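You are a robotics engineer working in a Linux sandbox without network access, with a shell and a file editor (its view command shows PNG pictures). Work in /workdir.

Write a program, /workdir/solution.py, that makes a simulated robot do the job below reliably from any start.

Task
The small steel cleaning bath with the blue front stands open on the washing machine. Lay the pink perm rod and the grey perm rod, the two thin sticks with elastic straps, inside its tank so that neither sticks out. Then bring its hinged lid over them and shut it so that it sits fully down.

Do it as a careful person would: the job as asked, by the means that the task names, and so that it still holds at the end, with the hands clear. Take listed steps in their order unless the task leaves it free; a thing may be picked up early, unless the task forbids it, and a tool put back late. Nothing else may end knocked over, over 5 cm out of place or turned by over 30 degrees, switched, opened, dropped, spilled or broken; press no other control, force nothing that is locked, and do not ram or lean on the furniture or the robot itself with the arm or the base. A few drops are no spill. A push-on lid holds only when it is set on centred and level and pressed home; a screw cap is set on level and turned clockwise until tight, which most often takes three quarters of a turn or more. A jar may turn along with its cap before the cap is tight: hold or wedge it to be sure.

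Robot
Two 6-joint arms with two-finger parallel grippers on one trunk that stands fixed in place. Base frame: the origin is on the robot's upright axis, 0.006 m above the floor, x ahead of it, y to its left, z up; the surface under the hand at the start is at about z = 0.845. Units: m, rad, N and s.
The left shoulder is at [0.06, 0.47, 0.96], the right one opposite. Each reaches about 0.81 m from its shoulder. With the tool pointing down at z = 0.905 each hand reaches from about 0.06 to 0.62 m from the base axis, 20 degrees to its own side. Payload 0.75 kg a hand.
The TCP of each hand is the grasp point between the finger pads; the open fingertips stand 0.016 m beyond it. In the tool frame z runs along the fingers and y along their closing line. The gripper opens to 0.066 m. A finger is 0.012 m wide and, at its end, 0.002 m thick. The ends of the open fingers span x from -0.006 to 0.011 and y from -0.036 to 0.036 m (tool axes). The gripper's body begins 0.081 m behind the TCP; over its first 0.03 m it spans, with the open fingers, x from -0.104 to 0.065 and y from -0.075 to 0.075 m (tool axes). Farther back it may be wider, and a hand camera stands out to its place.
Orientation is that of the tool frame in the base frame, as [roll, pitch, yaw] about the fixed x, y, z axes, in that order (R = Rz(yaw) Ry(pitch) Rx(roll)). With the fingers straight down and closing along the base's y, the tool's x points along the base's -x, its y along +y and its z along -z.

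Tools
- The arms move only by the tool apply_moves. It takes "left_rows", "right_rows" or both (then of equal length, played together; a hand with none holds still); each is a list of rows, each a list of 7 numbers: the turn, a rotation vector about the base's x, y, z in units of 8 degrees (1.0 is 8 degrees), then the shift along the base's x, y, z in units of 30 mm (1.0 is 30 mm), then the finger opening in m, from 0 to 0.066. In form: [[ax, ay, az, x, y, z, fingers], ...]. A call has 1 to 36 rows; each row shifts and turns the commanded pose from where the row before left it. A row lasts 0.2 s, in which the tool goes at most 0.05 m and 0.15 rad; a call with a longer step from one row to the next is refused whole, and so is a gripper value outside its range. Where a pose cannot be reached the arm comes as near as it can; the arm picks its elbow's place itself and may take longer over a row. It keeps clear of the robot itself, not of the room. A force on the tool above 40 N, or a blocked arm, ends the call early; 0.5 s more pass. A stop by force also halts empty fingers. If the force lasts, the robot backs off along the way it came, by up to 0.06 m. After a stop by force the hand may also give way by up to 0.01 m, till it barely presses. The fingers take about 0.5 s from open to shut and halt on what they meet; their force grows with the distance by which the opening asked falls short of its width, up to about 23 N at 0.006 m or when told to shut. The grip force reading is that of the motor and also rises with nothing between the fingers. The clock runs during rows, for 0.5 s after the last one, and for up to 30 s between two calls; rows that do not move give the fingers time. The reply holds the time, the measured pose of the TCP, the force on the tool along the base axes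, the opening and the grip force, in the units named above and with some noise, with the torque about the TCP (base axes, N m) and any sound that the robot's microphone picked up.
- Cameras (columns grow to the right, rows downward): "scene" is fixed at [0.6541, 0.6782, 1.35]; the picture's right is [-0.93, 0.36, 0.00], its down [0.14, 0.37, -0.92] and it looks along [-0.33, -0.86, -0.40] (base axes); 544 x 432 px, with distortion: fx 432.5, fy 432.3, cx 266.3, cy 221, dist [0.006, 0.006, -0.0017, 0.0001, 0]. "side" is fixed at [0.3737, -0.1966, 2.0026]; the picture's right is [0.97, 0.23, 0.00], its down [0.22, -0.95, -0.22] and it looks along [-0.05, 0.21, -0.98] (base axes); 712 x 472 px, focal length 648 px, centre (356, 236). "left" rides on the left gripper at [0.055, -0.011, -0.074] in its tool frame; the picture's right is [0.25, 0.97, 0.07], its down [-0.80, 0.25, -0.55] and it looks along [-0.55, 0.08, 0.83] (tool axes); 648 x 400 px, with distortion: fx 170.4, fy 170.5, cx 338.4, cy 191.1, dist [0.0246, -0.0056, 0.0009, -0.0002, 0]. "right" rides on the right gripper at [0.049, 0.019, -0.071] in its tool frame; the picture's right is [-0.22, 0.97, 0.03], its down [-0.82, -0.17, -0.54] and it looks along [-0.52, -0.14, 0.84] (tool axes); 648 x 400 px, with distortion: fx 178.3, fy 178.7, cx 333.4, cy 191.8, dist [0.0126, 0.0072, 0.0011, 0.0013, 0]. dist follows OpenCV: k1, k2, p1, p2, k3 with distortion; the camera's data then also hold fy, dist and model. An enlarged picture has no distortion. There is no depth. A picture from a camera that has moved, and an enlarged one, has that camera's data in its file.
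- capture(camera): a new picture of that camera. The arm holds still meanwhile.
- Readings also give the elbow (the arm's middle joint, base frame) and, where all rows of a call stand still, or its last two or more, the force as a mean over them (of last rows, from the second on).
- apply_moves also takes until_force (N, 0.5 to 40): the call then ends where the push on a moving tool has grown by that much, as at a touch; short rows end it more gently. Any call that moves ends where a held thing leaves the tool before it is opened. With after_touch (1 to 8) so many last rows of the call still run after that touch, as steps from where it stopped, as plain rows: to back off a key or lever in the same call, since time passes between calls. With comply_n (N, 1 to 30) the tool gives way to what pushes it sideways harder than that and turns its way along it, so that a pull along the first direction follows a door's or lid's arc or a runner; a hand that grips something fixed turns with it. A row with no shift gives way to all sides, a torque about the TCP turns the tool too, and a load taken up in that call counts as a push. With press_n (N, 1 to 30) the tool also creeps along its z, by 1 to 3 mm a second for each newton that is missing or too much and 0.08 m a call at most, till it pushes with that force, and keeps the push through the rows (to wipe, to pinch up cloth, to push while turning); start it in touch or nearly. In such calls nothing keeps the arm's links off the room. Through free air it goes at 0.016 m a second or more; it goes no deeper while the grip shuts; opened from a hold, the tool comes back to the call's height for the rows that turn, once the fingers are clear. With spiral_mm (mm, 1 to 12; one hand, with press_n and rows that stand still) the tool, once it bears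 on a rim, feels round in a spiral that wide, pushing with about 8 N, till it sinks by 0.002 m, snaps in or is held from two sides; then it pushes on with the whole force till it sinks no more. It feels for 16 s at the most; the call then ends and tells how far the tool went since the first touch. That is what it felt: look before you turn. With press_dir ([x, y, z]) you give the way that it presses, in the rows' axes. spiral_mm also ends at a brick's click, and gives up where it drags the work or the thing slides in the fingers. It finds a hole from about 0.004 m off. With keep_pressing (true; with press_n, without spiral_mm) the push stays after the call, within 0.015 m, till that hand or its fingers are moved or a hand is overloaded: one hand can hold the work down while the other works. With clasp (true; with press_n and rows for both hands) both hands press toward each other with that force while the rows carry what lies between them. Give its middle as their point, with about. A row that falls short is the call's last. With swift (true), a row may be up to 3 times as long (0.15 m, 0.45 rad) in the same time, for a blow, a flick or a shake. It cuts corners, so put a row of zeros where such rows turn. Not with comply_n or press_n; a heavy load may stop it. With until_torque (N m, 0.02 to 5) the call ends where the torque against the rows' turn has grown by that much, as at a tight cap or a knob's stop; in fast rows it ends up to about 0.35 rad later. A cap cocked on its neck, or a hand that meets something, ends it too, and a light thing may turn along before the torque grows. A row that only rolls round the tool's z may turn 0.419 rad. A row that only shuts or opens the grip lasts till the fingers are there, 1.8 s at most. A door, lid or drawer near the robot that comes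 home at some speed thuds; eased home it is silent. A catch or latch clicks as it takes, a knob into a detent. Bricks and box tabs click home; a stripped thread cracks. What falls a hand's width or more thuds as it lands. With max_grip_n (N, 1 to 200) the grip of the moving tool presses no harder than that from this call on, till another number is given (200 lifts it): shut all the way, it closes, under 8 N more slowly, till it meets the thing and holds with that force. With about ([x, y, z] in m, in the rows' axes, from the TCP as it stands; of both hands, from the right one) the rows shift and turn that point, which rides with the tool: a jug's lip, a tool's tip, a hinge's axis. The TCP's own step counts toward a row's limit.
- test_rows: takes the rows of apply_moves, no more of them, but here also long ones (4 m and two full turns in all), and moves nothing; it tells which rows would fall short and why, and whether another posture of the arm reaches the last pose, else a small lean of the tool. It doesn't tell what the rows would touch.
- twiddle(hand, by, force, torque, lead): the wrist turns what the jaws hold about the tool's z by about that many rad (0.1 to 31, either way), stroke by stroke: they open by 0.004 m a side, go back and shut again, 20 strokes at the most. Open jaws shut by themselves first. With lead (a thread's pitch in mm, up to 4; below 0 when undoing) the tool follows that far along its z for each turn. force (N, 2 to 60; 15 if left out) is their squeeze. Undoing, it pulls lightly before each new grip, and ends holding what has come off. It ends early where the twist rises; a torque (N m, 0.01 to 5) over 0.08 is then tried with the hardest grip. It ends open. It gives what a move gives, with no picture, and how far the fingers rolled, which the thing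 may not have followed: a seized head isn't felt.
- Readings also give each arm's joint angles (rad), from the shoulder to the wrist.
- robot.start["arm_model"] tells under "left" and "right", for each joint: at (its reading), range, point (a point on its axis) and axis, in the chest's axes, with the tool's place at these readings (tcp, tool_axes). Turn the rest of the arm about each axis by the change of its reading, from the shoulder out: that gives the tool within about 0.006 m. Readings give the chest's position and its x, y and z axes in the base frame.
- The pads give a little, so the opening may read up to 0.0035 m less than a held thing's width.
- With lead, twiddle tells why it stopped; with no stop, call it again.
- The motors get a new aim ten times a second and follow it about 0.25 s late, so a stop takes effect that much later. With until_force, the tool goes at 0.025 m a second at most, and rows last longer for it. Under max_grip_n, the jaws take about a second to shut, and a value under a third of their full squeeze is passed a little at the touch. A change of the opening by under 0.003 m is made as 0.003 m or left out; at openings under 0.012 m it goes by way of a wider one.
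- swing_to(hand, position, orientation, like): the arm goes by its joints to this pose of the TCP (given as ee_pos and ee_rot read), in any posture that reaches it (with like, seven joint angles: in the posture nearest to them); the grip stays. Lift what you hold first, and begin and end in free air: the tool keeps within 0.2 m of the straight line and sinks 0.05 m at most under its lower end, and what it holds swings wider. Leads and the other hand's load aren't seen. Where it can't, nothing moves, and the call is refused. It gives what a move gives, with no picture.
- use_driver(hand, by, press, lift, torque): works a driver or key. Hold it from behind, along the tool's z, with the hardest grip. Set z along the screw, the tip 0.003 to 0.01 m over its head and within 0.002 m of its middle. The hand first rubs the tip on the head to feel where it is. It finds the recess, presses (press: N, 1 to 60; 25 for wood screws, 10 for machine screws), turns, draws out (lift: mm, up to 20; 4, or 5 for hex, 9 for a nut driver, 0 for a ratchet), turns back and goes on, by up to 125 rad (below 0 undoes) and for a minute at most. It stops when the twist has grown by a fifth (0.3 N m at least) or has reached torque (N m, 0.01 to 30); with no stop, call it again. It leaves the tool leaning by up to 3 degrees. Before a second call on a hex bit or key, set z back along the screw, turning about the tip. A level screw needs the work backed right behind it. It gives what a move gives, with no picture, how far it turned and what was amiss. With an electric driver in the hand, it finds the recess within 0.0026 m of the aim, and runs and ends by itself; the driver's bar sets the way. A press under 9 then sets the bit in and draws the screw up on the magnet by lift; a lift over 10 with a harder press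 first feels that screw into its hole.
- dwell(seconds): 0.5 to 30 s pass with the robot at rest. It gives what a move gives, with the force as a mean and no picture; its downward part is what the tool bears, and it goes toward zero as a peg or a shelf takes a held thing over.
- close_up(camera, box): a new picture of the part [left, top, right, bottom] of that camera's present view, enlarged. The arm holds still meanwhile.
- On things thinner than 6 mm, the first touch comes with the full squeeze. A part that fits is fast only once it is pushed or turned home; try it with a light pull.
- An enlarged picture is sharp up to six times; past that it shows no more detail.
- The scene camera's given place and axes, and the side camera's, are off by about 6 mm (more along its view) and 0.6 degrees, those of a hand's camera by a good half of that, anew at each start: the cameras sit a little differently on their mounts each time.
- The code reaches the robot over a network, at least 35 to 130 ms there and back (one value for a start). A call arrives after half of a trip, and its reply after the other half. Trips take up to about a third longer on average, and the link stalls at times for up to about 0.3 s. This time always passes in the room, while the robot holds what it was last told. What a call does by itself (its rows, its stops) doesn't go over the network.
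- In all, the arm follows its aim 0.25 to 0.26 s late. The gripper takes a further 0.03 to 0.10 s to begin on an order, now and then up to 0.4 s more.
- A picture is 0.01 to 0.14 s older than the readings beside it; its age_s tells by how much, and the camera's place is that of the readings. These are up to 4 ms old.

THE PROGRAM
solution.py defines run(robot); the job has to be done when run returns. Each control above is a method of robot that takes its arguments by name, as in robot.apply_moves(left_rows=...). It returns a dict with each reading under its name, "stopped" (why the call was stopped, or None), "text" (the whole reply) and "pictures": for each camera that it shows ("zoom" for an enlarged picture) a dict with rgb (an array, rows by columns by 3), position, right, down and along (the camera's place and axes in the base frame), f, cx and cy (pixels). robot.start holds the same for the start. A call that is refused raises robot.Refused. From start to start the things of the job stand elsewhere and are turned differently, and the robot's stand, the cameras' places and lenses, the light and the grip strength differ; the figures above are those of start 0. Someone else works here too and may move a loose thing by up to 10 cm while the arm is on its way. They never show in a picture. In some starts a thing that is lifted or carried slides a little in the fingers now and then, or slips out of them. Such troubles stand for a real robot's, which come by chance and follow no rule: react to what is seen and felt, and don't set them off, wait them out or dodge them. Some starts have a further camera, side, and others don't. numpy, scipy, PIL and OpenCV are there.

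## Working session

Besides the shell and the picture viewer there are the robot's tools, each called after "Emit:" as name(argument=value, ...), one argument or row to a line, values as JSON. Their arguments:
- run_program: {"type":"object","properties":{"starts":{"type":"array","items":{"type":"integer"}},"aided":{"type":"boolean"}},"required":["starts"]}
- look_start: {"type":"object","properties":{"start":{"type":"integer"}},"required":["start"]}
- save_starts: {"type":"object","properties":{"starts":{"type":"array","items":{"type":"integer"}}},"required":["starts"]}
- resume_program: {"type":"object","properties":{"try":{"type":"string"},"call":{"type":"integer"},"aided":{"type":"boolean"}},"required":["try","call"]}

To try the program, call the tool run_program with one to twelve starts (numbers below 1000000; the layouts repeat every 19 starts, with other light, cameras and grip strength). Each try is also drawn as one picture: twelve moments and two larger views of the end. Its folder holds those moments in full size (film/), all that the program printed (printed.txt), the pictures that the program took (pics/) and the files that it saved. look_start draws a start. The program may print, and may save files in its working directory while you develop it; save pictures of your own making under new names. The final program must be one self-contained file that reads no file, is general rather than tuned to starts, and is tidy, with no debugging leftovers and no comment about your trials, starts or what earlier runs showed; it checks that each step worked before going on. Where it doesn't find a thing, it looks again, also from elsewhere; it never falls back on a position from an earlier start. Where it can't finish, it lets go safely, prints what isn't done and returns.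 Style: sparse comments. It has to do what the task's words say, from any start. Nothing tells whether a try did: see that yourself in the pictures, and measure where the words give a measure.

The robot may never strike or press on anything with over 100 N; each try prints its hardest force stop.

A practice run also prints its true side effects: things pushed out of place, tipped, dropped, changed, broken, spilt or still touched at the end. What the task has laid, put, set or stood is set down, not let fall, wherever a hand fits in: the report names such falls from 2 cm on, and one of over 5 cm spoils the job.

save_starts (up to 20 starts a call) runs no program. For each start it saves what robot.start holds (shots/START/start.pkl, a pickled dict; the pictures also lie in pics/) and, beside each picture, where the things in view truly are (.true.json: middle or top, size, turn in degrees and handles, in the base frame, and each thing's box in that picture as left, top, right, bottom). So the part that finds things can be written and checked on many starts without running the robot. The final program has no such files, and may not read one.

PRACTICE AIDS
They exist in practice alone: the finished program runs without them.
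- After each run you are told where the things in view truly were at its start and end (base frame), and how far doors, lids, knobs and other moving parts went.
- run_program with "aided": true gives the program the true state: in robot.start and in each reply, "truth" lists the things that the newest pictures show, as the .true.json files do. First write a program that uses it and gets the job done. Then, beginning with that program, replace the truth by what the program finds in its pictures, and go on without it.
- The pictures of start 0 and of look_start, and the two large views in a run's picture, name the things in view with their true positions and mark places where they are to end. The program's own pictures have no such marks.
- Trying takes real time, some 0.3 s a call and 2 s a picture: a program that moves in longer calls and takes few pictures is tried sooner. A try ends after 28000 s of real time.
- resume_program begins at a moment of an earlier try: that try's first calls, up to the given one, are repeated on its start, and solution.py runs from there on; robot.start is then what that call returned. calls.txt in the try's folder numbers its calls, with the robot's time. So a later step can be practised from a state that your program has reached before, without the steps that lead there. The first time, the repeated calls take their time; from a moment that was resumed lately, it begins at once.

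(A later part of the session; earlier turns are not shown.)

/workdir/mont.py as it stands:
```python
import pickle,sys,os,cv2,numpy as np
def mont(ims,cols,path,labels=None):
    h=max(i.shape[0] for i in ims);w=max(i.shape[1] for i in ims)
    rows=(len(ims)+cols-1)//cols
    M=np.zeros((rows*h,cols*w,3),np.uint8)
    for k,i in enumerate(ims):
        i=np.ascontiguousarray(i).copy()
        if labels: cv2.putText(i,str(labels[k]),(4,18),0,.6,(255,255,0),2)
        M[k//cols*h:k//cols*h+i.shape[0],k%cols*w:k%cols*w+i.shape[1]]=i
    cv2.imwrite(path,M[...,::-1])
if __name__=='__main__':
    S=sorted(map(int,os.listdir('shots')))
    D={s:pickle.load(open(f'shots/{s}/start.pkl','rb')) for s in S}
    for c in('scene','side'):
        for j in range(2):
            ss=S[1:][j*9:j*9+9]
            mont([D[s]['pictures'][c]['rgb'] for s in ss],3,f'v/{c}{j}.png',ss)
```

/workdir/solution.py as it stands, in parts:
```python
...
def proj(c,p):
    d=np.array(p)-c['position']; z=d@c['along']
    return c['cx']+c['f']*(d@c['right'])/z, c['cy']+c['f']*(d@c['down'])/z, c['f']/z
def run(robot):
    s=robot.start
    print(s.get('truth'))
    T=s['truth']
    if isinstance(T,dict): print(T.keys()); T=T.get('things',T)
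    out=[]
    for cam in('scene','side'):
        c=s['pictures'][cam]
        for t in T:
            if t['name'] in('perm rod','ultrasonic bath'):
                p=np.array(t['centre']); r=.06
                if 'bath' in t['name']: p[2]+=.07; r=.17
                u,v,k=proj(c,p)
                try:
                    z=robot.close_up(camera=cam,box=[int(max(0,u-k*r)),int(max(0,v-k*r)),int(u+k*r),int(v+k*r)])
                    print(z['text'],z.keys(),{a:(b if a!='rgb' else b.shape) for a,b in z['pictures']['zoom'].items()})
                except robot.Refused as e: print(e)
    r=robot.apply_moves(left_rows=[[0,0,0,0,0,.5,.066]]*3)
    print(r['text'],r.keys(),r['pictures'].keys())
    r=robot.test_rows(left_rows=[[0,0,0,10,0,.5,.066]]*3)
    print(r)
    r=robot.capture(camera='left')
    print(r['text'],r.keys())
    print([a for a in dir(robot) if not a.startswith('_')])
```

View /workdir/v/a.png

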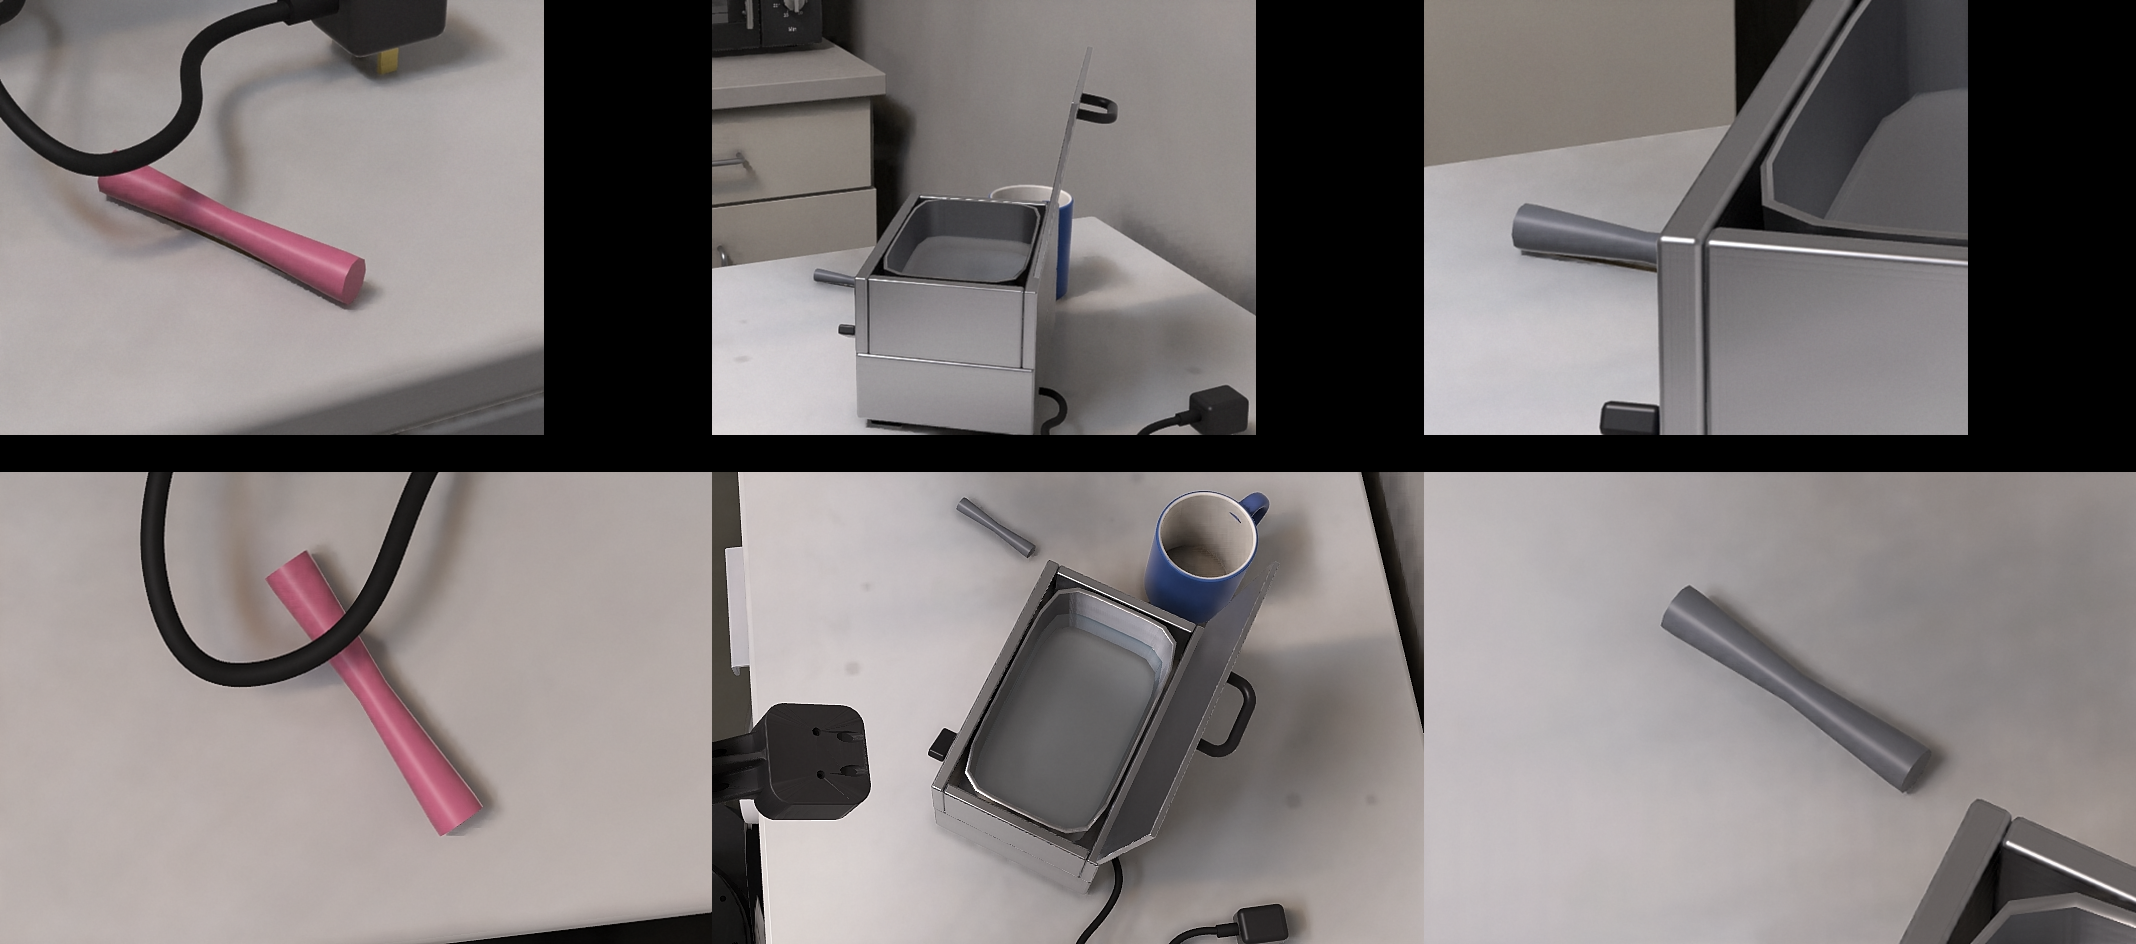

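```bash
cd /workdir; mkdir -p exp; cat > exp/base.py <<'E'
import numpy as np, pickle, cv2
from scipy.spatial.transform import Rotation as Rot
np.set_printoptions(precision=4,suppress=True,linewidth=200)
UP,FORE,HAND,KINK=0.30585,0.3,0.1997,0.196
def rz(a): return Rot.from_euler('z',a).as_matrix()
def ry(a): return Rot.from_euler('y',a).as_matrix()
def rx(a): return Rot.from_euler('x',a).as_matrix()
def rv(v): return Rot.from_rotvec(v).as_matrix()
def sgn(h): return -1 if h=='left' else 1
def fk(h,q):
    s=sgn(h); P=rz(s*q[0]); sh=np.array([.06,-.47*s,.96])
    e=sh+UP*(P@ry(q[1]+KINK))[:,2]; F=P@ry(q[1]+q[2]); w=e+FORE*F[:,2]
    R=F@rz(s*q[3])@ry(q[4])@rz(s*q[5]); return w+HAND*R[:,2],R
def ik(h,p,R):
    s=sgn(h); d=p-HAND*R[:,2]-np.array([.06,-.47*s,.96]); pan=np.arctan2(d[1],d[0])
    b=np.arccos((d@d-UP**2-FORE**2)/(2*UP*FORE)); u=np.arctan2(np.hypot(d[0],d[1]),d[2])-np.arctan2(FORE*np.sin(b),UP+FORE*np.cos(b))
    M=(rz(pan)@ry(u+b)).T@R
    return np.array([s*pan,u-KINK,b+KINK,s*np.arctan2(M[1,2],M[0,2]),np.arccos(M[2,2]),s*np.arctan2(M[2,1],-M[2,0])])
def proj(c,p):
    d=np.array(p)-c['position']; z=d@c['along']
    return c['cx']+c['f']*(d@c['right'])/z, c['cy']+c['f']*(d@c['down'])/z, c['f']/z
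LOG=open('log.txt','w') if __name__!='base' else None
def log(*a): print(*a,file=LOG,flush=True)
class X:
    def __init__(s,robot):
        s.r=robot; s.last=robot.start; s.cmd={h:s.pose(h) for h in('left','right')}; s.g={'left':.066,'right':.066}; s.pics=[]
    def pose(s,h): return np.array(s.last[h+'_ee_pos']),Rot.from_euler('xyz',s.last[h+'_ee_rot']).as_matrix()
    def q(s,h): return np.delete(s.last[h+'_joint angles'],2)
    def go(s,h,p,R=None,g=None,step=.03,tag='',wait=0,**k):
        p0,R0=s.cmd[h]; p=np.array(p,float); R=R0 if R is None else R
        if g is not None: s.g[h]=g
        w=Rot.from_matrix(R@R0.T).as_rotvec(); n=int(max(1,np.ceil(np.linalg.norm(p-p0)/step),np.ceil(np.linalg.norm(w)/.12)))
        rows=[list(map(float,[*(w/n/np.radians(8)),*((p-p0)/n/.03),s.g[h]]))]*n+[[0,0,0,0,0,0,s.g[h]]]*wait
        s.last=s.r.apply_moves(**{h+'_rows':rows},**k); s.cmd[h]=(p,R); s.rep(h,tag)
    def rep(s,h,tag=''):
        p,R=s.cmd[h]; pm,Rm=s.pose(h); L=s.last
        ex={k:v for k,v in L.items() if k not in s.r.start and 'allow a turn' not in k}
        log(tag,L['clock'],'p',pm,'err mm',np.round((pm-p)*1e3,1),'deg',np.round(np.degrees(Rot.from_matrix(Rm@R.T).as_rotvec()),1),'dq',np.round((s.q(h)-ik(h,p,R))*1e3),'F',L[h+'_contact_force'],'g',L[h+'_finger_gap'],L[h+'_finger_force'],L['stopped'] or '',ex or '')
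    def cap(s,c,tag=''):
        r=s.r.capture(camera=c); return s.keep(c,r['pictures'][c],r,tag)
    def zoom(s,c,pic,p,rad,tag=''):
        u,v,k=proj(pic,p); H,W=pic['rgb'].shape[:2]
        r=s.r.close_up(camera=c,box=[int(max(0,u-k*rad)),int(max(0,v-k*rad)),int(min(W,u+k*rad)),int(min(H,v+k*rad))])
        return s.keep(c,r['pictures']['zoom'],r,tag)
    def keep(s,c,p,r,tag):
        p=dict(p,cam=c,tag=tag,truth=r.get('truth'),read={k:v for k,v in s.last.items() if k.startswith(('left_','right_'))}); s.pics.append(p)
        pickle.dump(p,open(f'p{len(s.pics):03d}.pkl','wb')); return p
def thing(T,n): return [t for t in T if t['name']==n]
E
cat > exp/e1.py <<'E'
def run(robot):
    x=X(robot); S=robot.start; T=S['truth']; h='right'; P=S['pictures']
    b=thing(T,'ultrasonic bath')[0]; c=np.array(b['centre'])
    for cam in('scene','side'): x.zoom(cam,P[cam],c+[0,0,.06],.16,'bath')
    D=ry(np.pi)
    x.go(h,[.42,-.30,1.05],D,tag='A')
    x.go(h,[.42,-.30,1.05],tag='still'); x.go(h,[.42,-.30,1.05],tag='still',wait=4)
    for i in range(6): x.go(h,[.42,-.30,1.05-.002*(i+1)],tag='dn')
    for i in range(6): x.go(h,[.42,-.30,1.038+.002*(i+1)],tag='up')
    for i in range(4): x.go(h,[.42,-.30+.002*(i+1),1.05],tag='y')
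    for a,g in((0,.066),(.8,.066),(1.57,.066),(1.57,0),(2.4,0.)):
        x.go(h,[.42,-.28,1.05],rz(a)@D,g=g,tag='roll',wait=3)
        for cam in('scene',): x.zoom(cam,P[cam],x.pose(h)[0]+[0,0,.1],.14,'grip')
        p=x.cap(h,'hand')
    for a in(0,1.57):
        R=rz(.4)@ry(1.75)@rz(a)
        x.go(h,[.62,-.24,1.08],R,g=.066,tag='flat')
        x.zoom('side',P['side'],x.pose(h)[0]-.1*R[:,2],.14,'grip')
        x.zoom('scene',P['scene'],x.pose(h)[0]-.1*R[:,2],.14,'grip')
    x.go(h,[.42,-.22,1.0],rz(.6)@D,g=.04,tag='B')
    z=b['foot_top_z'][0]
    x.go(h,[.42,-.22,z+.04],tag='C')
    for i in range(12): x.go(h,[.42,-.22,z+.04-.004*(i+1)],tag='touch')
    log('table',z)
    x.go(h,[.42,-.22,z+.05],tag='C')
    x.go(h,[.42,-.22,z+.04],tag='C')
    x.go(h,[.42,-.22,z-.01],step=.004,tag='until',until_force=6)
    log(x.last['text'])
    x.cmd[h]=x.pose(h)
    x.go(h,x.cmd[h][0],tag='still',wait=2)
    x.go(h,x.cmd[h][0]+[0,0,.03],tag='up')
E
cat exp/base.py exp/e1.py > solution.py
```

```text
(no output)
```

Emit:
run_program(
  starts=[10],
  aided=true,
)

```text
start 10: the program ran to its end; ended at 62 s after 61 calls; force stops 1, the hardest at 51 N; side effects: none; picture: runs/003_start10/film.png
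truly, at the start (base frame, m): perm rod middle [0.646, 0.201, 0.859], turned -83.0 degrees; ultrasonic bath middle [0.455, 0.004, 0.912], turned 3.0 degrees; perm rod middle [0.645, -0.245, 0.859], turned -31.0 degrees; ultrasonic bath lid middle [0.452, 0.073, 1.049], turned to 93.3 degrees (shut 0.0, open 100.0); tumble dryer water tank middle [0.383, -0.442, 0.77], slid to 0.0 (shut 0.0, open 0.2); tumble dryer program dial middle [0.284, -0.617, 0.778], turned to -0.0 degrees (shut 0.0, open 315.0)
truly, at the end (base frame, m): perm rod middle [0.646, 0.201, 0.859], turned -83.0 degrees; ultrasonic bath middle [0.455, 0.004, 0.912], turned 3.0 degrees; perm rod middle [0.645, -0.245, 0.859], turned -31.0 degrees; ultrasonic bath lid middle [0.452, 0.073, 1.049], turned to 93.3 degrees (shut 0.0, open 100.0); washer start button middle [0.347, -0.241, 0.762], slid to -0.0 (shut 0.0, open 0.002); ultrasonic bath timer middle [0.508, -0.07, 0.906], turned to 0.0 degrees (shut 0.0, open 240.0); washer power button middle [0.356, -0.137, 0.762], slid to -0.0 (shut 0.0, open 0.002); tumble dryer water tank middle [0.383, -0.442, 0.77], slid to 0.0 (shut 0.0, open 0.2); washer program dial middle [0.362, 0.018, 0.778], turned to -0.0 degrees (shut 0.0, open 315.0); ultrasonic bath plug middle [0.551, 0.129, 0.87], turned -99.0 degrees; ultrasonic bath cord middle [0.517, 0.142, 0.908]; washer soap drawer middle [0.47, 0.19, 0.771], slid to 0.0 (shut 0.0, open 0.2); tumble dryer program dial middle [0.284, -0.617, 0.778], turned to -0.0 degrees (shut 0.0, open 315.0)
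truly, parts that move: ultrasonic bath lid turns from 0 (shut) to 100 (open) degrees: 93.3 at the start, 93.3 to 93.3 on the way, 93.3 at the end; tumble dryer water tank slides from 0 (shut) to 200 (open) mm: 0 at the start, 0 to 0 on the way, 0 at the end; tumble dryer program dial turns from 0 (shut) to 315 (open) degrees: -0 at the start, -0 to -0 on the way, -0 at the end; ultrasonic bath timer turns from 0 (shut) to 240 (open) degrees: 0 at the start, 0 to 0 on the way, 0 at the end; washer start button slides from 0 (shut) to 2 (open) mm: -0 at the start, -0 to -0 on the way, -0 at the end; washer power button slides from 0 (shut) to 2 (open) mm: -0 at the start, -0 to -0 on the way, -0 at the end; washer program dial turns from 0 (shut) to 315 (open) degrees: -0 at the start, -0 to -0 on the way, -0 at the end; washer soap drawer slides from 0 (shut) to 200 (open) mm: 0 at the start, 0 to 0 on the way, 0 at the end
```

```bash
cd /workdir; d=$(ls -d runs/* | tail -1); ls $d; cat $d/log.txt
```

```text
calls.txt
film
film.png
log.txt
p001.pkl
p002.pkl
p003.pkl
p004.pkl
p005.pkl
p006.pkl
p007.pkl
p008.pkl
p009.pkl
p010.pkl
p011.pkl
p012.pkl
p013.pkl
p014.pkl
p015.pkl
p016.pkl
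pics
printed.txt
solution.py
A 2.5 p [ 0.4149 -0.303   1.0476] err mm [-5.1 -3.  -2.4] deg [-0.3  0.4  0.3] dq [ -1. -14.  26.  -2.  -4.  -6.] F [-14.6, -7.6, -6.4] g 0.0661 0.1  
still 3.4 p [ 0.4155 -0.3021  1.0475] err mm [-4.5 -2.1 -2.5] deg [-0.2  0.3  0.3] dq [  1. -12.  23.  -2.  -4.  -5.] F [-15.1, -9.0, -6.1] g 0.0661 0.1  {'left_mean force': [1.02, -1.34, 1.0], 'right_mean force': [-14.8, -7.9, -6.38]}
still 5.0 p [ 0.4155 -0.3021  1.0475] err mm [-4.5 -2.1 -2.5] deg [-0.2  0.3  0.3] dq [  1. -12.  23.  -2.  -4.  -5.] F [-15.2, -7.9, -5.8] g 0.0661 0.0  {'left_mean force': [0.84, -1.45, 1.39], 'right_mean force': [-14.81, -7.71, -6.48]}
dn 5.9 p [ 0.4169 -0.3014  1.0473] err mm [-3.1 -1.4 -0.7] deg [-0.1 -0.   0.3] dq [  1. -11.  16.  -2.  -4.  -5.] F [-10.1, -5.4, -1.3] g 0.0661 0.1  
dn 6.7 p [ 0.4184 -0.3008  1.0474] err mm [-1.6 -0.8  1.4] deg [ 0.1 -0.4  0.3] dq [  1. -11.  10.  -2.  -6.  -5.] F [1.6, 0.4, 6.0] g 0.0661 0.1  
dn 7.5 p [ 0.4189 -0.3006  1.0466] err mm [-1.1 -0.6  2.6] deg [ 0.2 -0.5  0.3] dq [  1. -11.   6.  -2.  -5.  -5.] F [1.5, 1.7, 8.0] g 0.0661 0.1  
dn 8.3 p [ 0.4185 -0.3008  1.0442] err mm [-1.5 -0.8  2.2] deg [ 0.1 -0.5  0.3] dq [  1. -11.   7.  -2.  -3.  -5.] F [2.7, 1.5, 6.9] g 0.0661 0.0  
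dn 9.2 p [ 0.4184 -0.3008  1.0423] err mm [-1.6 -0.8  2.3] deg [ 0.1 -0.4  0.3] dq [  1. -11.   7.  -2.  -2.  -5.] F [2.8, 2.0, 8.2] g 0.0661 0.1  
dn 10.0 p [ 0.419  -0.3005  1.0408] err mm [-1.  -0.5  2.8] deg [ 0.2 -0.5  0.3] dq [  1. -11.   5.  -2.  -2.  -5.] F [2.7, 2.1, 6.8] g 0.0661 0.0  
up 10.9 p [ 0.419  -0.3005  1.0403] err mm [-1.  -0.5  0.3] deg [ 0.2 -0.5  0.3] dq [  1. -11.  12.  -2. -11.  -5.] F [-1.5, -1.8, 2.7] g 0.0661 0.1  
up 11.7 p [ 0.4178 -0.3008  1.0402] err mm [-2.2 -0.8 -1.8] deg [-0.  -0.2  0.3] dq [  1. -11.  19.  -2. -12.  -5.] F [-8.7, -4.5, -4.1] g 0.0661 0.0  
up 12.6 p [ 0.4169 -0.3015  1.0402] err mm [-3.1 -1.5 -3.8] deg [-0.1  0.1  0.3] dq [  1. -11.  25.  -2. -12.  -5.] F [-14.9, -6.9, -8.1] g 0.0661 0.0  
up 13.4 p [ 0.4171 -0.3015  1.043 ] err mm [-2.9 -1.5 -3. ] deg [-0.1 -0.   0.3] dq [  1. -11.  24.  -2. -12.  -5.] F [-15.9, -6.9, -7.5] g 0.0661 0.0  
up 14.2 p [ 0.4171 -0.3014  1.0441] err mm [-2.9 -1.4 -3.9] deg [-0.1  0.1  0.3] dq [  1. -11.  24.  -2. -12.  -5.] F [-14.3, -6.4, -9.4] g 0.0661 0.1  
up 15.1 p [ 0.4172 -0.3015  1.0467] err mm [-2.8 -1.5 -3.3] deg [-0.1 -0.   0.3] dq [  1. -11.  23.  -2. -12.  -5.] F [-14.6, -6.7, -9.1] g 0.0661 0.0  
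y 15.9 p [ 0.4175 -0.3002  1.0477] err mm [-2.5 -2.2 -2.3] deg [-0.1 -0.1  0.3] dq [ -1. -12.  21.  -2. -10.  -8.] F [-14.8, -7.7, -9.5] g 0.0661 0.1  
y 16.8 p [ 0.4173 -0.298   1.0479] err mm [-2.7 -2.  -2.1] deg [-0.1 -0.1  0.3] dq [ -1. -11.  22.  -2. -11.  -7.] F [-14.8, -8.8, -8.7] g 0.0661 0.0  
y 17.6 p [ 0.4174 -0.2969  1.048 ] err mm [-2.6 -2.9 -2. ] deg [-0.1 -0.   0.3] dq [ -3. -13.  22.  -2. -10. -10.] F [-15.6, -8.7, -8.1] g 0.0661 0.0  
y 18.5 p [ 0.4166 -0.294   1.0472] err mm [-3.4 -2.  -2.8] deg [-0.1 -0.   0.3] dq [ -0. -12.  25.  -2. -11.  -7.] F [-14.6, -8.7, -8.0] g 0.0661 0.0  
roll 19.9 p [ 0.4172 -0.2817  1.0476] err mm [-2.8 -1.7 -2.4] deg [-0.1 -0.   0.3] dq [ -1. -12.  24.  -2. -10.  -8.] F [-15.9, -8.4, -8.7] g 0.0661 0.1  {'left_mean force': [1.11, -1.1, 1.33], 'right_mean force': [-15.6, -8.84, -9.07]}
roll 22.8 p [ 0.4162 -0.2811  1.0475] err mm [-3.8 -1.1 -2.5] deg [ 0.1  0.3 -0.1] dq [ -1. -10.  23.   5.  -7.   0.] F [-13.8, -8.0, -6.1] g 0.0661 0.1  {'left_mean force': [1.17, -1.58, 1.18], 'right_mean force': [-13.58, -6.97, -6.28]}
roll 25.7 p [ 0.4167 -0.2807  1.0474] err mm [-3.3 -0.7 -2.6] deg [ 0.2  0.8 -0.3] dq [-3. -3. 14.  9. -0.  0.] F [-9.9, -4.3, -2.7] g 0.0661 0.1  {'left_mean force': [1.19, -1.22, 1.22], 'right_mean force': [-11.75, -5.38, -4.93]}
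roll 27.9 p [ 0.4167 -0.2807  1.0474] err mm [-3.3 -0.7 -2.6] deg [0.2 0.8 0.2] dq [-3. -3. 14.  9. -0. -7.] F [-13.2, -5.6, -4.6] g 0.0 22.0  {'left_mean force': [1.15, -1.29, 1.31], 'right_mean force': [-12.36, -5.71, -5.24]}
roll 30.9 p [ 0.4174 -0.2805  1.0475] err mm [-2.6 -0.5 -2.5] deg [ 0.   1.3 -0.2] dq [-4.  4.  3. 10. 12. -1.] F [-16.6, -9.2, -9.5] g 0.0 21.8  {'left_mean force': [0.76, -1.2, 1.17], 'right_mean force': [-15.96, -8.54, -8.56]}
flat 35.8 p [ 0.6164 -0.2418  1.0725] err mm [-3.6 -1.8 -7.5] deg [-0.7  0.6  0.4] dq [ -5.  -3.  23. -39.   5.  27.] F [-13.8, -6.8, -0.7] g 0.0661 0.0  
flat 39.6 p [ 0.6178 -0.2422  1.0727] err mm [-2.2 -2.2 -7.3] deg [-0.9  1.   0.1] dq [ -5.  -1.  13. -22. -11.  11.] F [-12.0, -5.0, 0.2] g 0.0661 0.0  
B 44.2 p [ 0.4181 -0.222   0.9981] err mm [-1.9 -2.  -1.9] deg [ 0.4  0.1 -0.5] dq [ -5. -11.  22.   7. -14.   2.] F [-15.9, -10.7, -6.3] g 0.04 0.1  
C 45.7 p [ 0.4185 -0.2213  0.8957] err mm [-1.5 -1.3  4.7] deg [ 0.6 -0.5 -0.3] dq [ -1. -18.  12.   3.  -4.   0.] F [2.4, 1.9, 6.6] g 0.04 0.1  
touch 46.5 p [ 0.4192 -0.2207  0.8909] err mm [-0.8 -0.7  3.9] deg [ 0.6 -0.5 -0.2] dq [ -1. -16.  12.   3.  -7.  -2.] F [2.5, 2.0, 6.6] g 0.04 0.0  
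touch 47.4 p [ 0.4193 -0.221   0.8864] err mm [-0.7 -1.   3.4] deg [ 0.6 -0.5 -0.2] dq [ -1. -15.  13.   3.  -9.  -2.] F [3.2, 1.3, 7.6] g 0.04 0.2  
touch 48.2 p [ 0.4189 -0.2209  0.8819] err mm [-1.1 -0.9  2.9] deg [ 0.6 -0.5 -0.2] dq [ -1. -16.  15.   3. -10.  -2.] F [3.3, 2.1, 6.5] g 0.04 0.1  
touch 49.0 p [ 0.4199 -0.2203  0.8784] err mm [-0.1 -0.3  3.4] deg [ 0.6 -0.5 -0.2] dq [ -1. -14.  10.   3.  -8.  -2.] F [2.8, 1.4, 6.6] g 0.04 0.1  
touch 49.9 p [ 0.4195 -0.2205  0.8743] err mm [-0.5 -0.5  3.3] deg [ 0.6 -0.5 -0.2] dq [ -1. -14.  12.   3.  -8.  -2.] F [2.8, 1.2, 6.6] g 0.04 0.1  
touch 50.8 p [ 0.419  -0.2208  0.8701] err mm [-1.  -0.8  3.1] deg [ 0.6 -0.5 -0.2] dq [ -1. -16.  14.   3.  -9.  -2.] F [2.9, 1.6, 6.6] g 0.04 0.1  
touch 51.6 p [ 0.4191 -0.2208  0.8691] err mm [-0.9 -0.8  6.1] deg [ 0.6 -0.5  0. ] dq [ -1. -20.   9.   3.  -1.  -5.] F [3.2, 1.5, 14.1] g 0.0397 0.0  
touch 52.4 p [ 0.4191 -0.2208  0.869 ] err mm [-0.9 -0.8 10. ] deg [ 0.7 -0.6  0.2] dq [ -1. -29.   9.   3.   4.  -7.] F [4.5, 1.3, 21.5] g 0.0397 0.1  
touch 53.2 p [ 0.4192 -0.2207  0.8689] err mm [-0.8 -0.7 13.9] deg [ 0.8 -0.8  0.3] dq [ -1. -37.   8.   3.  10. -10.] F [1.2, -1.3, 28.0] g 0.0397 0.1  
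touch 54.1 p [ 0.4193 -0.2206  0.8689] err mm [-0.7 -0.6 17.9] deg [ 0.9 -1.   0.6] dq [ -1. -46.   6.   3.  16. -14.] F [0.4, -0.9, 33.8] g 0.0394 0.1  
touch 54.9 p [ 0.4194 -0.2206  0.8688] err mm [-0.6 -0.6 21.8] deg [ 1.  -1.1  0.7] dq [ -1. -53.   5.   3.  22. -17.] F [-1.2, -2.8, 38.5] g 0.0394 0.1  
touch 55.9 p [ 0.419  -0.2208  0.8694] err mm [-1.  -0.8 26.4] deg [ 0.9 -1.2  1. ] dq [ -1. -61.   1.   3.  35. -19.] F [-5.0, -4.4, 1.3] g 0.04 0.1 stopped in row 1 (right hand): the force on the tool passed its limit at 51 N (the readings are from after the stop); the commanded pose is now the measured one {'stops so far': '1, the hardest at 51 N', 'stopped in row 1 (right hand)': 'the force on the tool passed its limit at 51 N (the readings are from after the stop); the commanded pose is now the measured one'}
table 0.851
C 57.0 p [ 0.418  -0.2218  0.9117] err mm [-2.  -1.8 10.7] deg [0.1 0.1 0.8] dq [ -1. -21.  -6.   2.  29. -17.] F [-1.3, -0.1, -8.7] g 0.04 0.1  {'stops so far': '1, the hardest at 51 N'}
C 57.8 p [ 0.421  -0.2197  0.9115] err mm [ 1.   0.3 20.5] deg [ 0.6 -0.7  0.8] dq [ -1. -34. -21.   2.  38. -17.] F [12.9, 8.5, -0.5] g 0.04 0.1  {'stops so far': '1, the hardest at 51 N'}
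until 60.1 p [ 0.4191 -0.2211  0.8977] err mm [-0.9 -1.1 56.7] deg [ 1.  -1.3  0.8] dq [  -1. -110.  -36.    2.  117.  -17.] F [-9.4, -7.4, -3.8] g 0.04 0.0 stopped in row 8 (right hand): the force on the tool changed by as much as was asked; the commanded pose now lies on the row's line, as far along as the tool got {'stops so far': '1, the hardest at 51 N', 'stopped in row 8 (right hand)': "the force on the tool changed by as much as was asked; the commanded pose now lies on the row's line, as far along as the tool got"}
clock: 60.1
left_ee_pos: [0.3001, 0.4703, 1.1569]
left_ee_rot: [-3.14, -0.011, 3.141]
left_contact_force: [1.6, -1.2, 0.6]
left_wrist_torque: [0.12, -0.02, 0.06]
left_finger_gap: 0.0661
left_finger_force: 0.0
left_joint angles: [-0.003, -0.337, 0.0, 1.588, 0.003, 1.901, -0.003]
left_elbow: [0.017, 0.4701, 1.263]
right_ee_pos: [0.4191, -0.2211, 0.8977]
right_ee_rot: [3.14, 0.028, -2.528]
right_contact_force: [-9.4, -7.4, -3.8]
right_wrist_torque: [0.28, -0.26, -0.01]
right_finger_gap: 0.04
right_finger_force: 0.0
right_joint angles: [0.606, 0.347, 0.0, 1.649, 0.002, 1.117, -0.01]
right_elbow: [0.1901, -0.38, 1.2219]
right joints allow a turn about the tool's z of: [2.967, -2.967]
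chest position: [0.0001, -0.0, 0.9601]
chest axes: [[1.0, 0.0, 0.0], [0.0, 1.0, 0.0], [0.0, 0.0, 1.0]]
stops so far: 1, the hardest at 51 N
stopped in row 8 (right hand): the force on the tool changed by as much as was asked; the commanded pose now lies on the row's line, as far along as the tool got
still 61.4 p [ 0.4175 -0.2211  0.8991] err mm [-1.6  0.   1.4] deg [-0.2  0.5 -0.1] dq [ 1. -1. -4.  5. 14. -3.] F [-9.8, -7.0, -4.1] g 0.04 0.1  {'left_mean force': [0.76, -1.08, 1.2], 'right_mean force': [-9.46, -6.25, -4.37], 'stops so far': '1, the hardest at 51 N'}
up 62.4 p [ 0.4177 -0.2214  0.9162] err mm [ -1.4  -0.3 -11.5] deg [-0.9  1.6  0.1] dq [-1. 29. -5.  5.  8. -3.] F [-1.4, 0.5, -9.0] g 0.04 0.1  {'stops so far': '1, the hardest at 51 N'}
```

```bash
cd /workdir; cat > show.py <<'E'
from mont import *
import glob
d=sys.argv[1]; d=sorted(glob.glob(f'runs/{int(d):03d}_*'))[0]
ids=list(map(int,sys.argv[3:])) or range(1,len(glob.glob(d+'/p*.pkl'))+1)
P=[pickle.load(open(f'{d}/p{i:03d}.pkl','rb')) for i in ids]
mont([p['rgb'] for p in P],int(sys.argv[2]),'v/a.png',[f"{i} {p['cam']} {p['tag']}" for i,p in zip(ids,P)])
E
python3 show.py 3 3 3 5 7 9 13 15 4 10 16
```

```text
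(no output)
```

View /workdir/v/a.png

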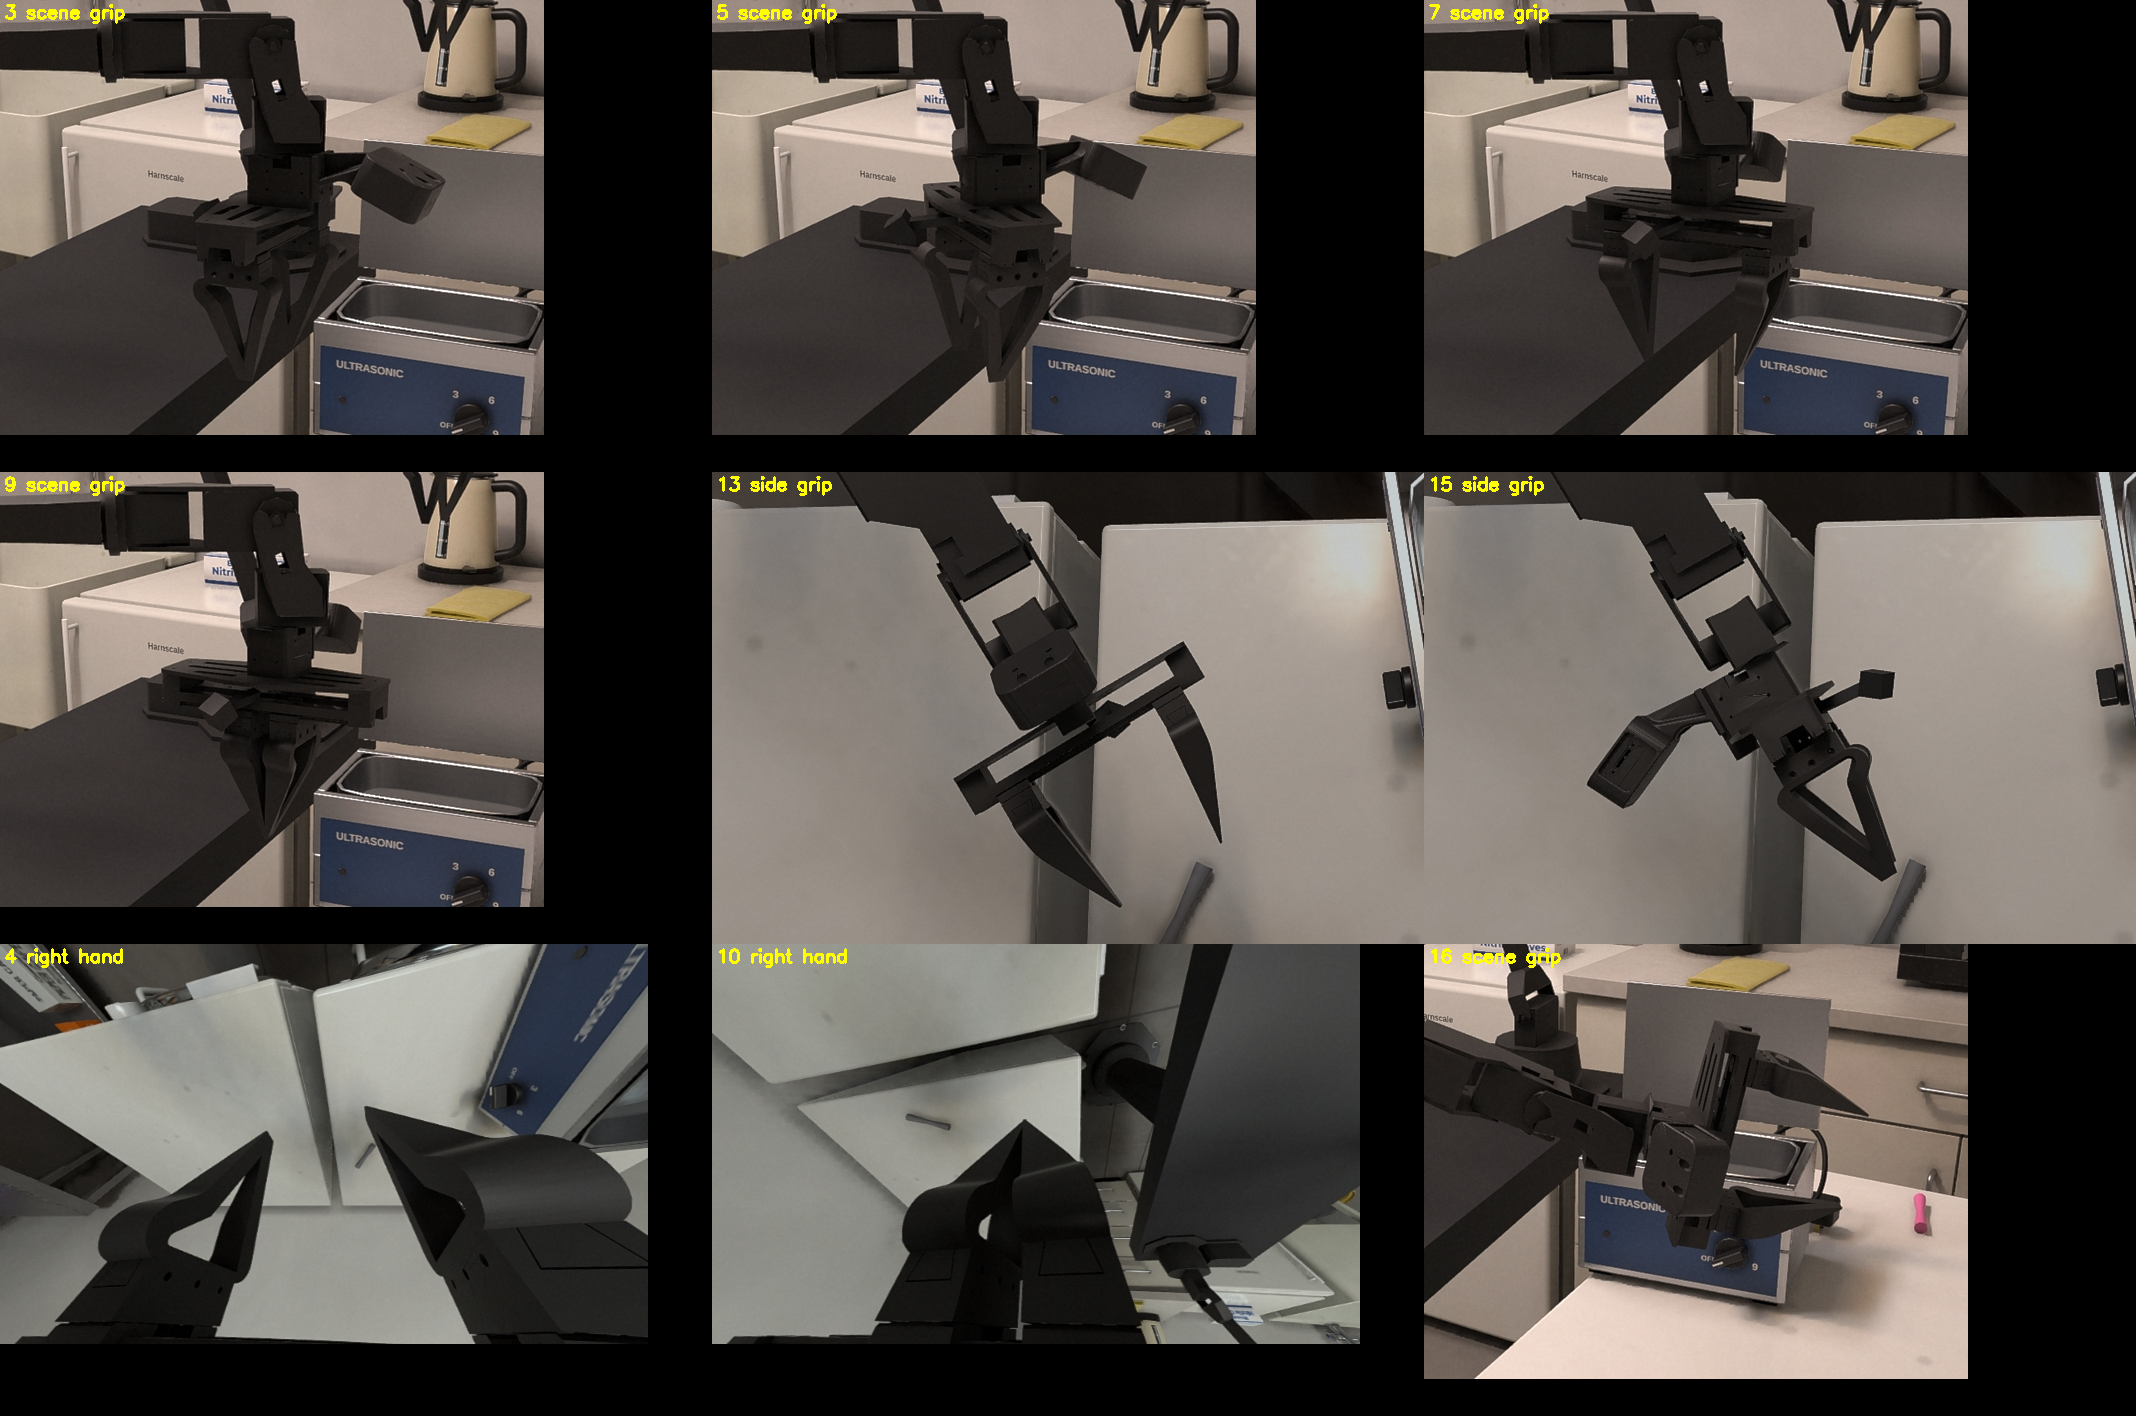

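```bash
cd /workdir; cat > rect.py <<'E'
import sys; sys.path.insert(0,'exp')
from base import *
from mont import mont
def rect(p,o,a,b,ra,rb,res=.0004,gam=1,grid=.02):
    A=np.arange(*ra,res);B=np.arange(*rb,res)
    W=o+A[None,:,None]*a+B[:,None,None]*b
    u,v,_=proj(p,W)
    im=cv2.remap(p['rgb'],u.astype('f4')-.5,v.astype('f4')-.5,cv2.INTER_CUBIC)
    im=(255*(im/255.)**gam).astype('u1'); o2=im.copy()
    for t in np.arange(-.4,.4,grid):
        i=int(round((t-ra[0])/res));j=int(round((t-rb[0])/res));col=(255,0,0) if abs(t)<1e-6 else (0,255,0)
        cv2.line(o2,(i,0),(i,9999),col);cv2.line(o2,(0,j),(9999,j),col)
    im=cv2.addWeighted(im,.75,o2,.25,0)
    for t in np.arange(-.4,.4,grid):
        i=int(round((t-ra[0])/res));j=int(round((t-rb[0])/res))
        cv2.putText(im,f'{t*1e3:.0f}',(i-10,12),0,.4,(255,255,0));cv2.putText(im,f'{t*1e3:.0f}',(0,j+4),0,.4,(255,255,0))
    return im
if __name__=='__main__':
    ims=[]
    for i,ax in((13,1),(15,0)):
        p=pickle.load(open(f'runs/003_start10/p{i:03d}.pkl','rb'))
        o=np.array(p['read']['right_ee_pos']);R=Rot.from_euler('xyz',p['read']['right_ee_rot']).as_matrix()
        ims.append(rect(p,o,R[:,ax],R[:,2],(-.14,.12),(-.28,.04),gam=.6))
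    mont(ims,2,'v/a.png')
E
python3 rect.py
```

```text
(no output)
```

View /workdir/v/a.png

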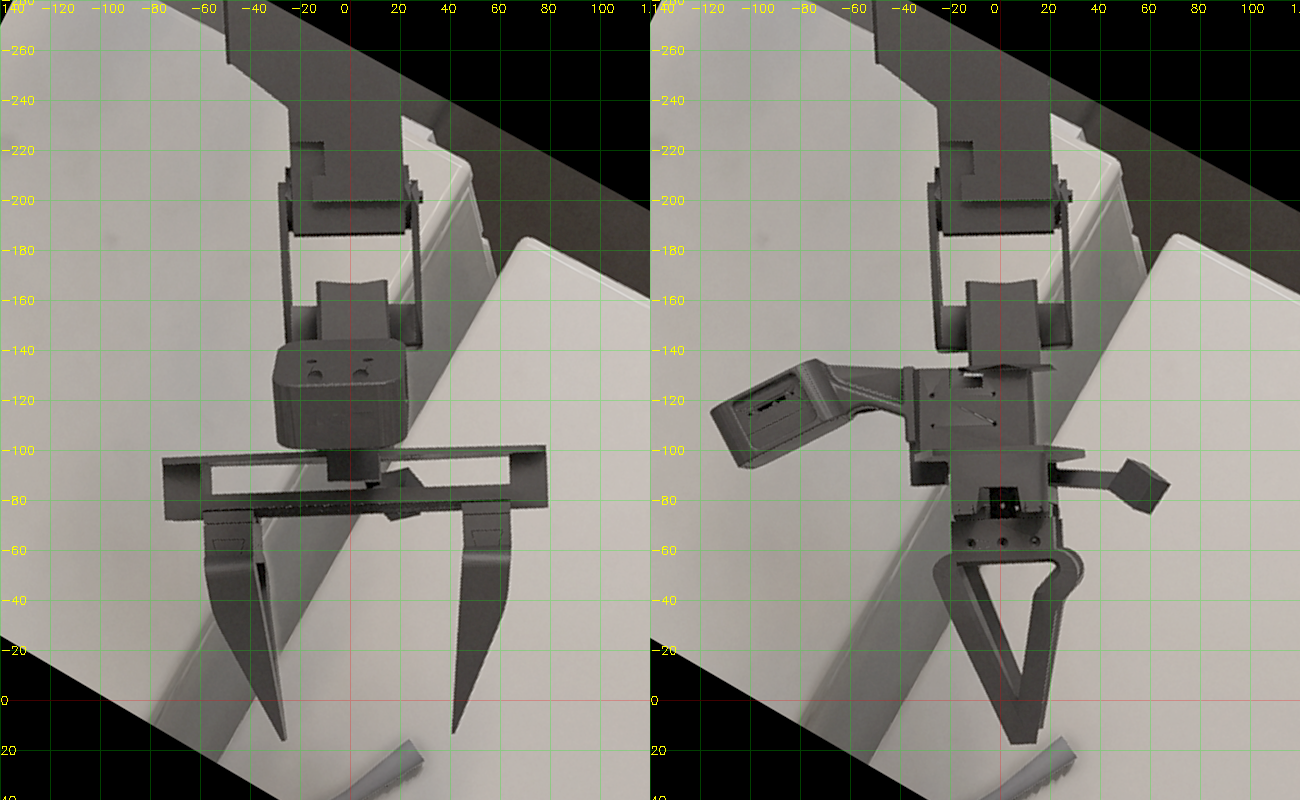

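```bash
cd /workdir
cat > exp/e2.py <<'E'
def run(robot):
    x=X(robot); S=robot.start; T=S['truth']; h='left'; P=S['pictures']
    b=thing(T,'ultrasonic bath')[0]; c=np.array(b['centre']); L=thing(T,'ultrasonic bath lid')[0]
    for cam in('scene','side'):
        if cam in P: x.zoom(cam,P[cam],c+[0,0,.06],.16,'bath')
    B=rz(np.radians(b['yaw'])); piv=np.array(L['pivot'])
    R=rz(-.9)@ry(np.radians(135))
    def at(a,n=0.,s=.11):
        a=np.radians(a); return piv+B@np.array([-.06,-s*np.cos(a)+n*np.sin(a),s*np.sin(a)+n*np.cos(a)])-.016*R[:,2]
    x.go('right',[.3,-.47,1.15],ry(np.pi))
    p,Rr=fk('right',[.85,-.25,1.0,0,2.0,0]); x.go('right',p,Rr)
    pr=x.cap('right','survey'); x.zoom('right',pr,c+[0,0,.06],.2,'bath')
    x.go(h,at(115)+[0,0,.1],R,g=0,tag='pre')
    x.go(h,at(115),R,tag='pre')
    for a in(100,90,80,70,60,50,40,30,20,10,5,0,-3):
        x.go(h,at(a),step=.008,tag=f'a{a}')
        t=x.last['truth']; log('     lid',[l['now'] for l in thing(t,'ultrasonic bath lid')],[(l['centre'],l['yaw'],l['tilt']) for l in thing(t,'ultrasonic bath')])
        if a in(70,40,20,5,-3):
            t=x.zoom('scene',P['scene'],c+[0,0,.06],.16,'bath')['truth']; log('  *  lid',[l['now'] for l in thing(t,'ultrasonic bath lid')],[(l['centre'],l['yaw'],l['tilt']) for l in thing(t,'ultrasonic bath')])
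        if x.last['stopped']: x.cmd[h]=x.pose(h)
    x.go(h,at(0)+[0,0,.12],R,tag='up')
E
cat exp/base.py exp/e2.py > solution.py
```

```text
(no output)
```

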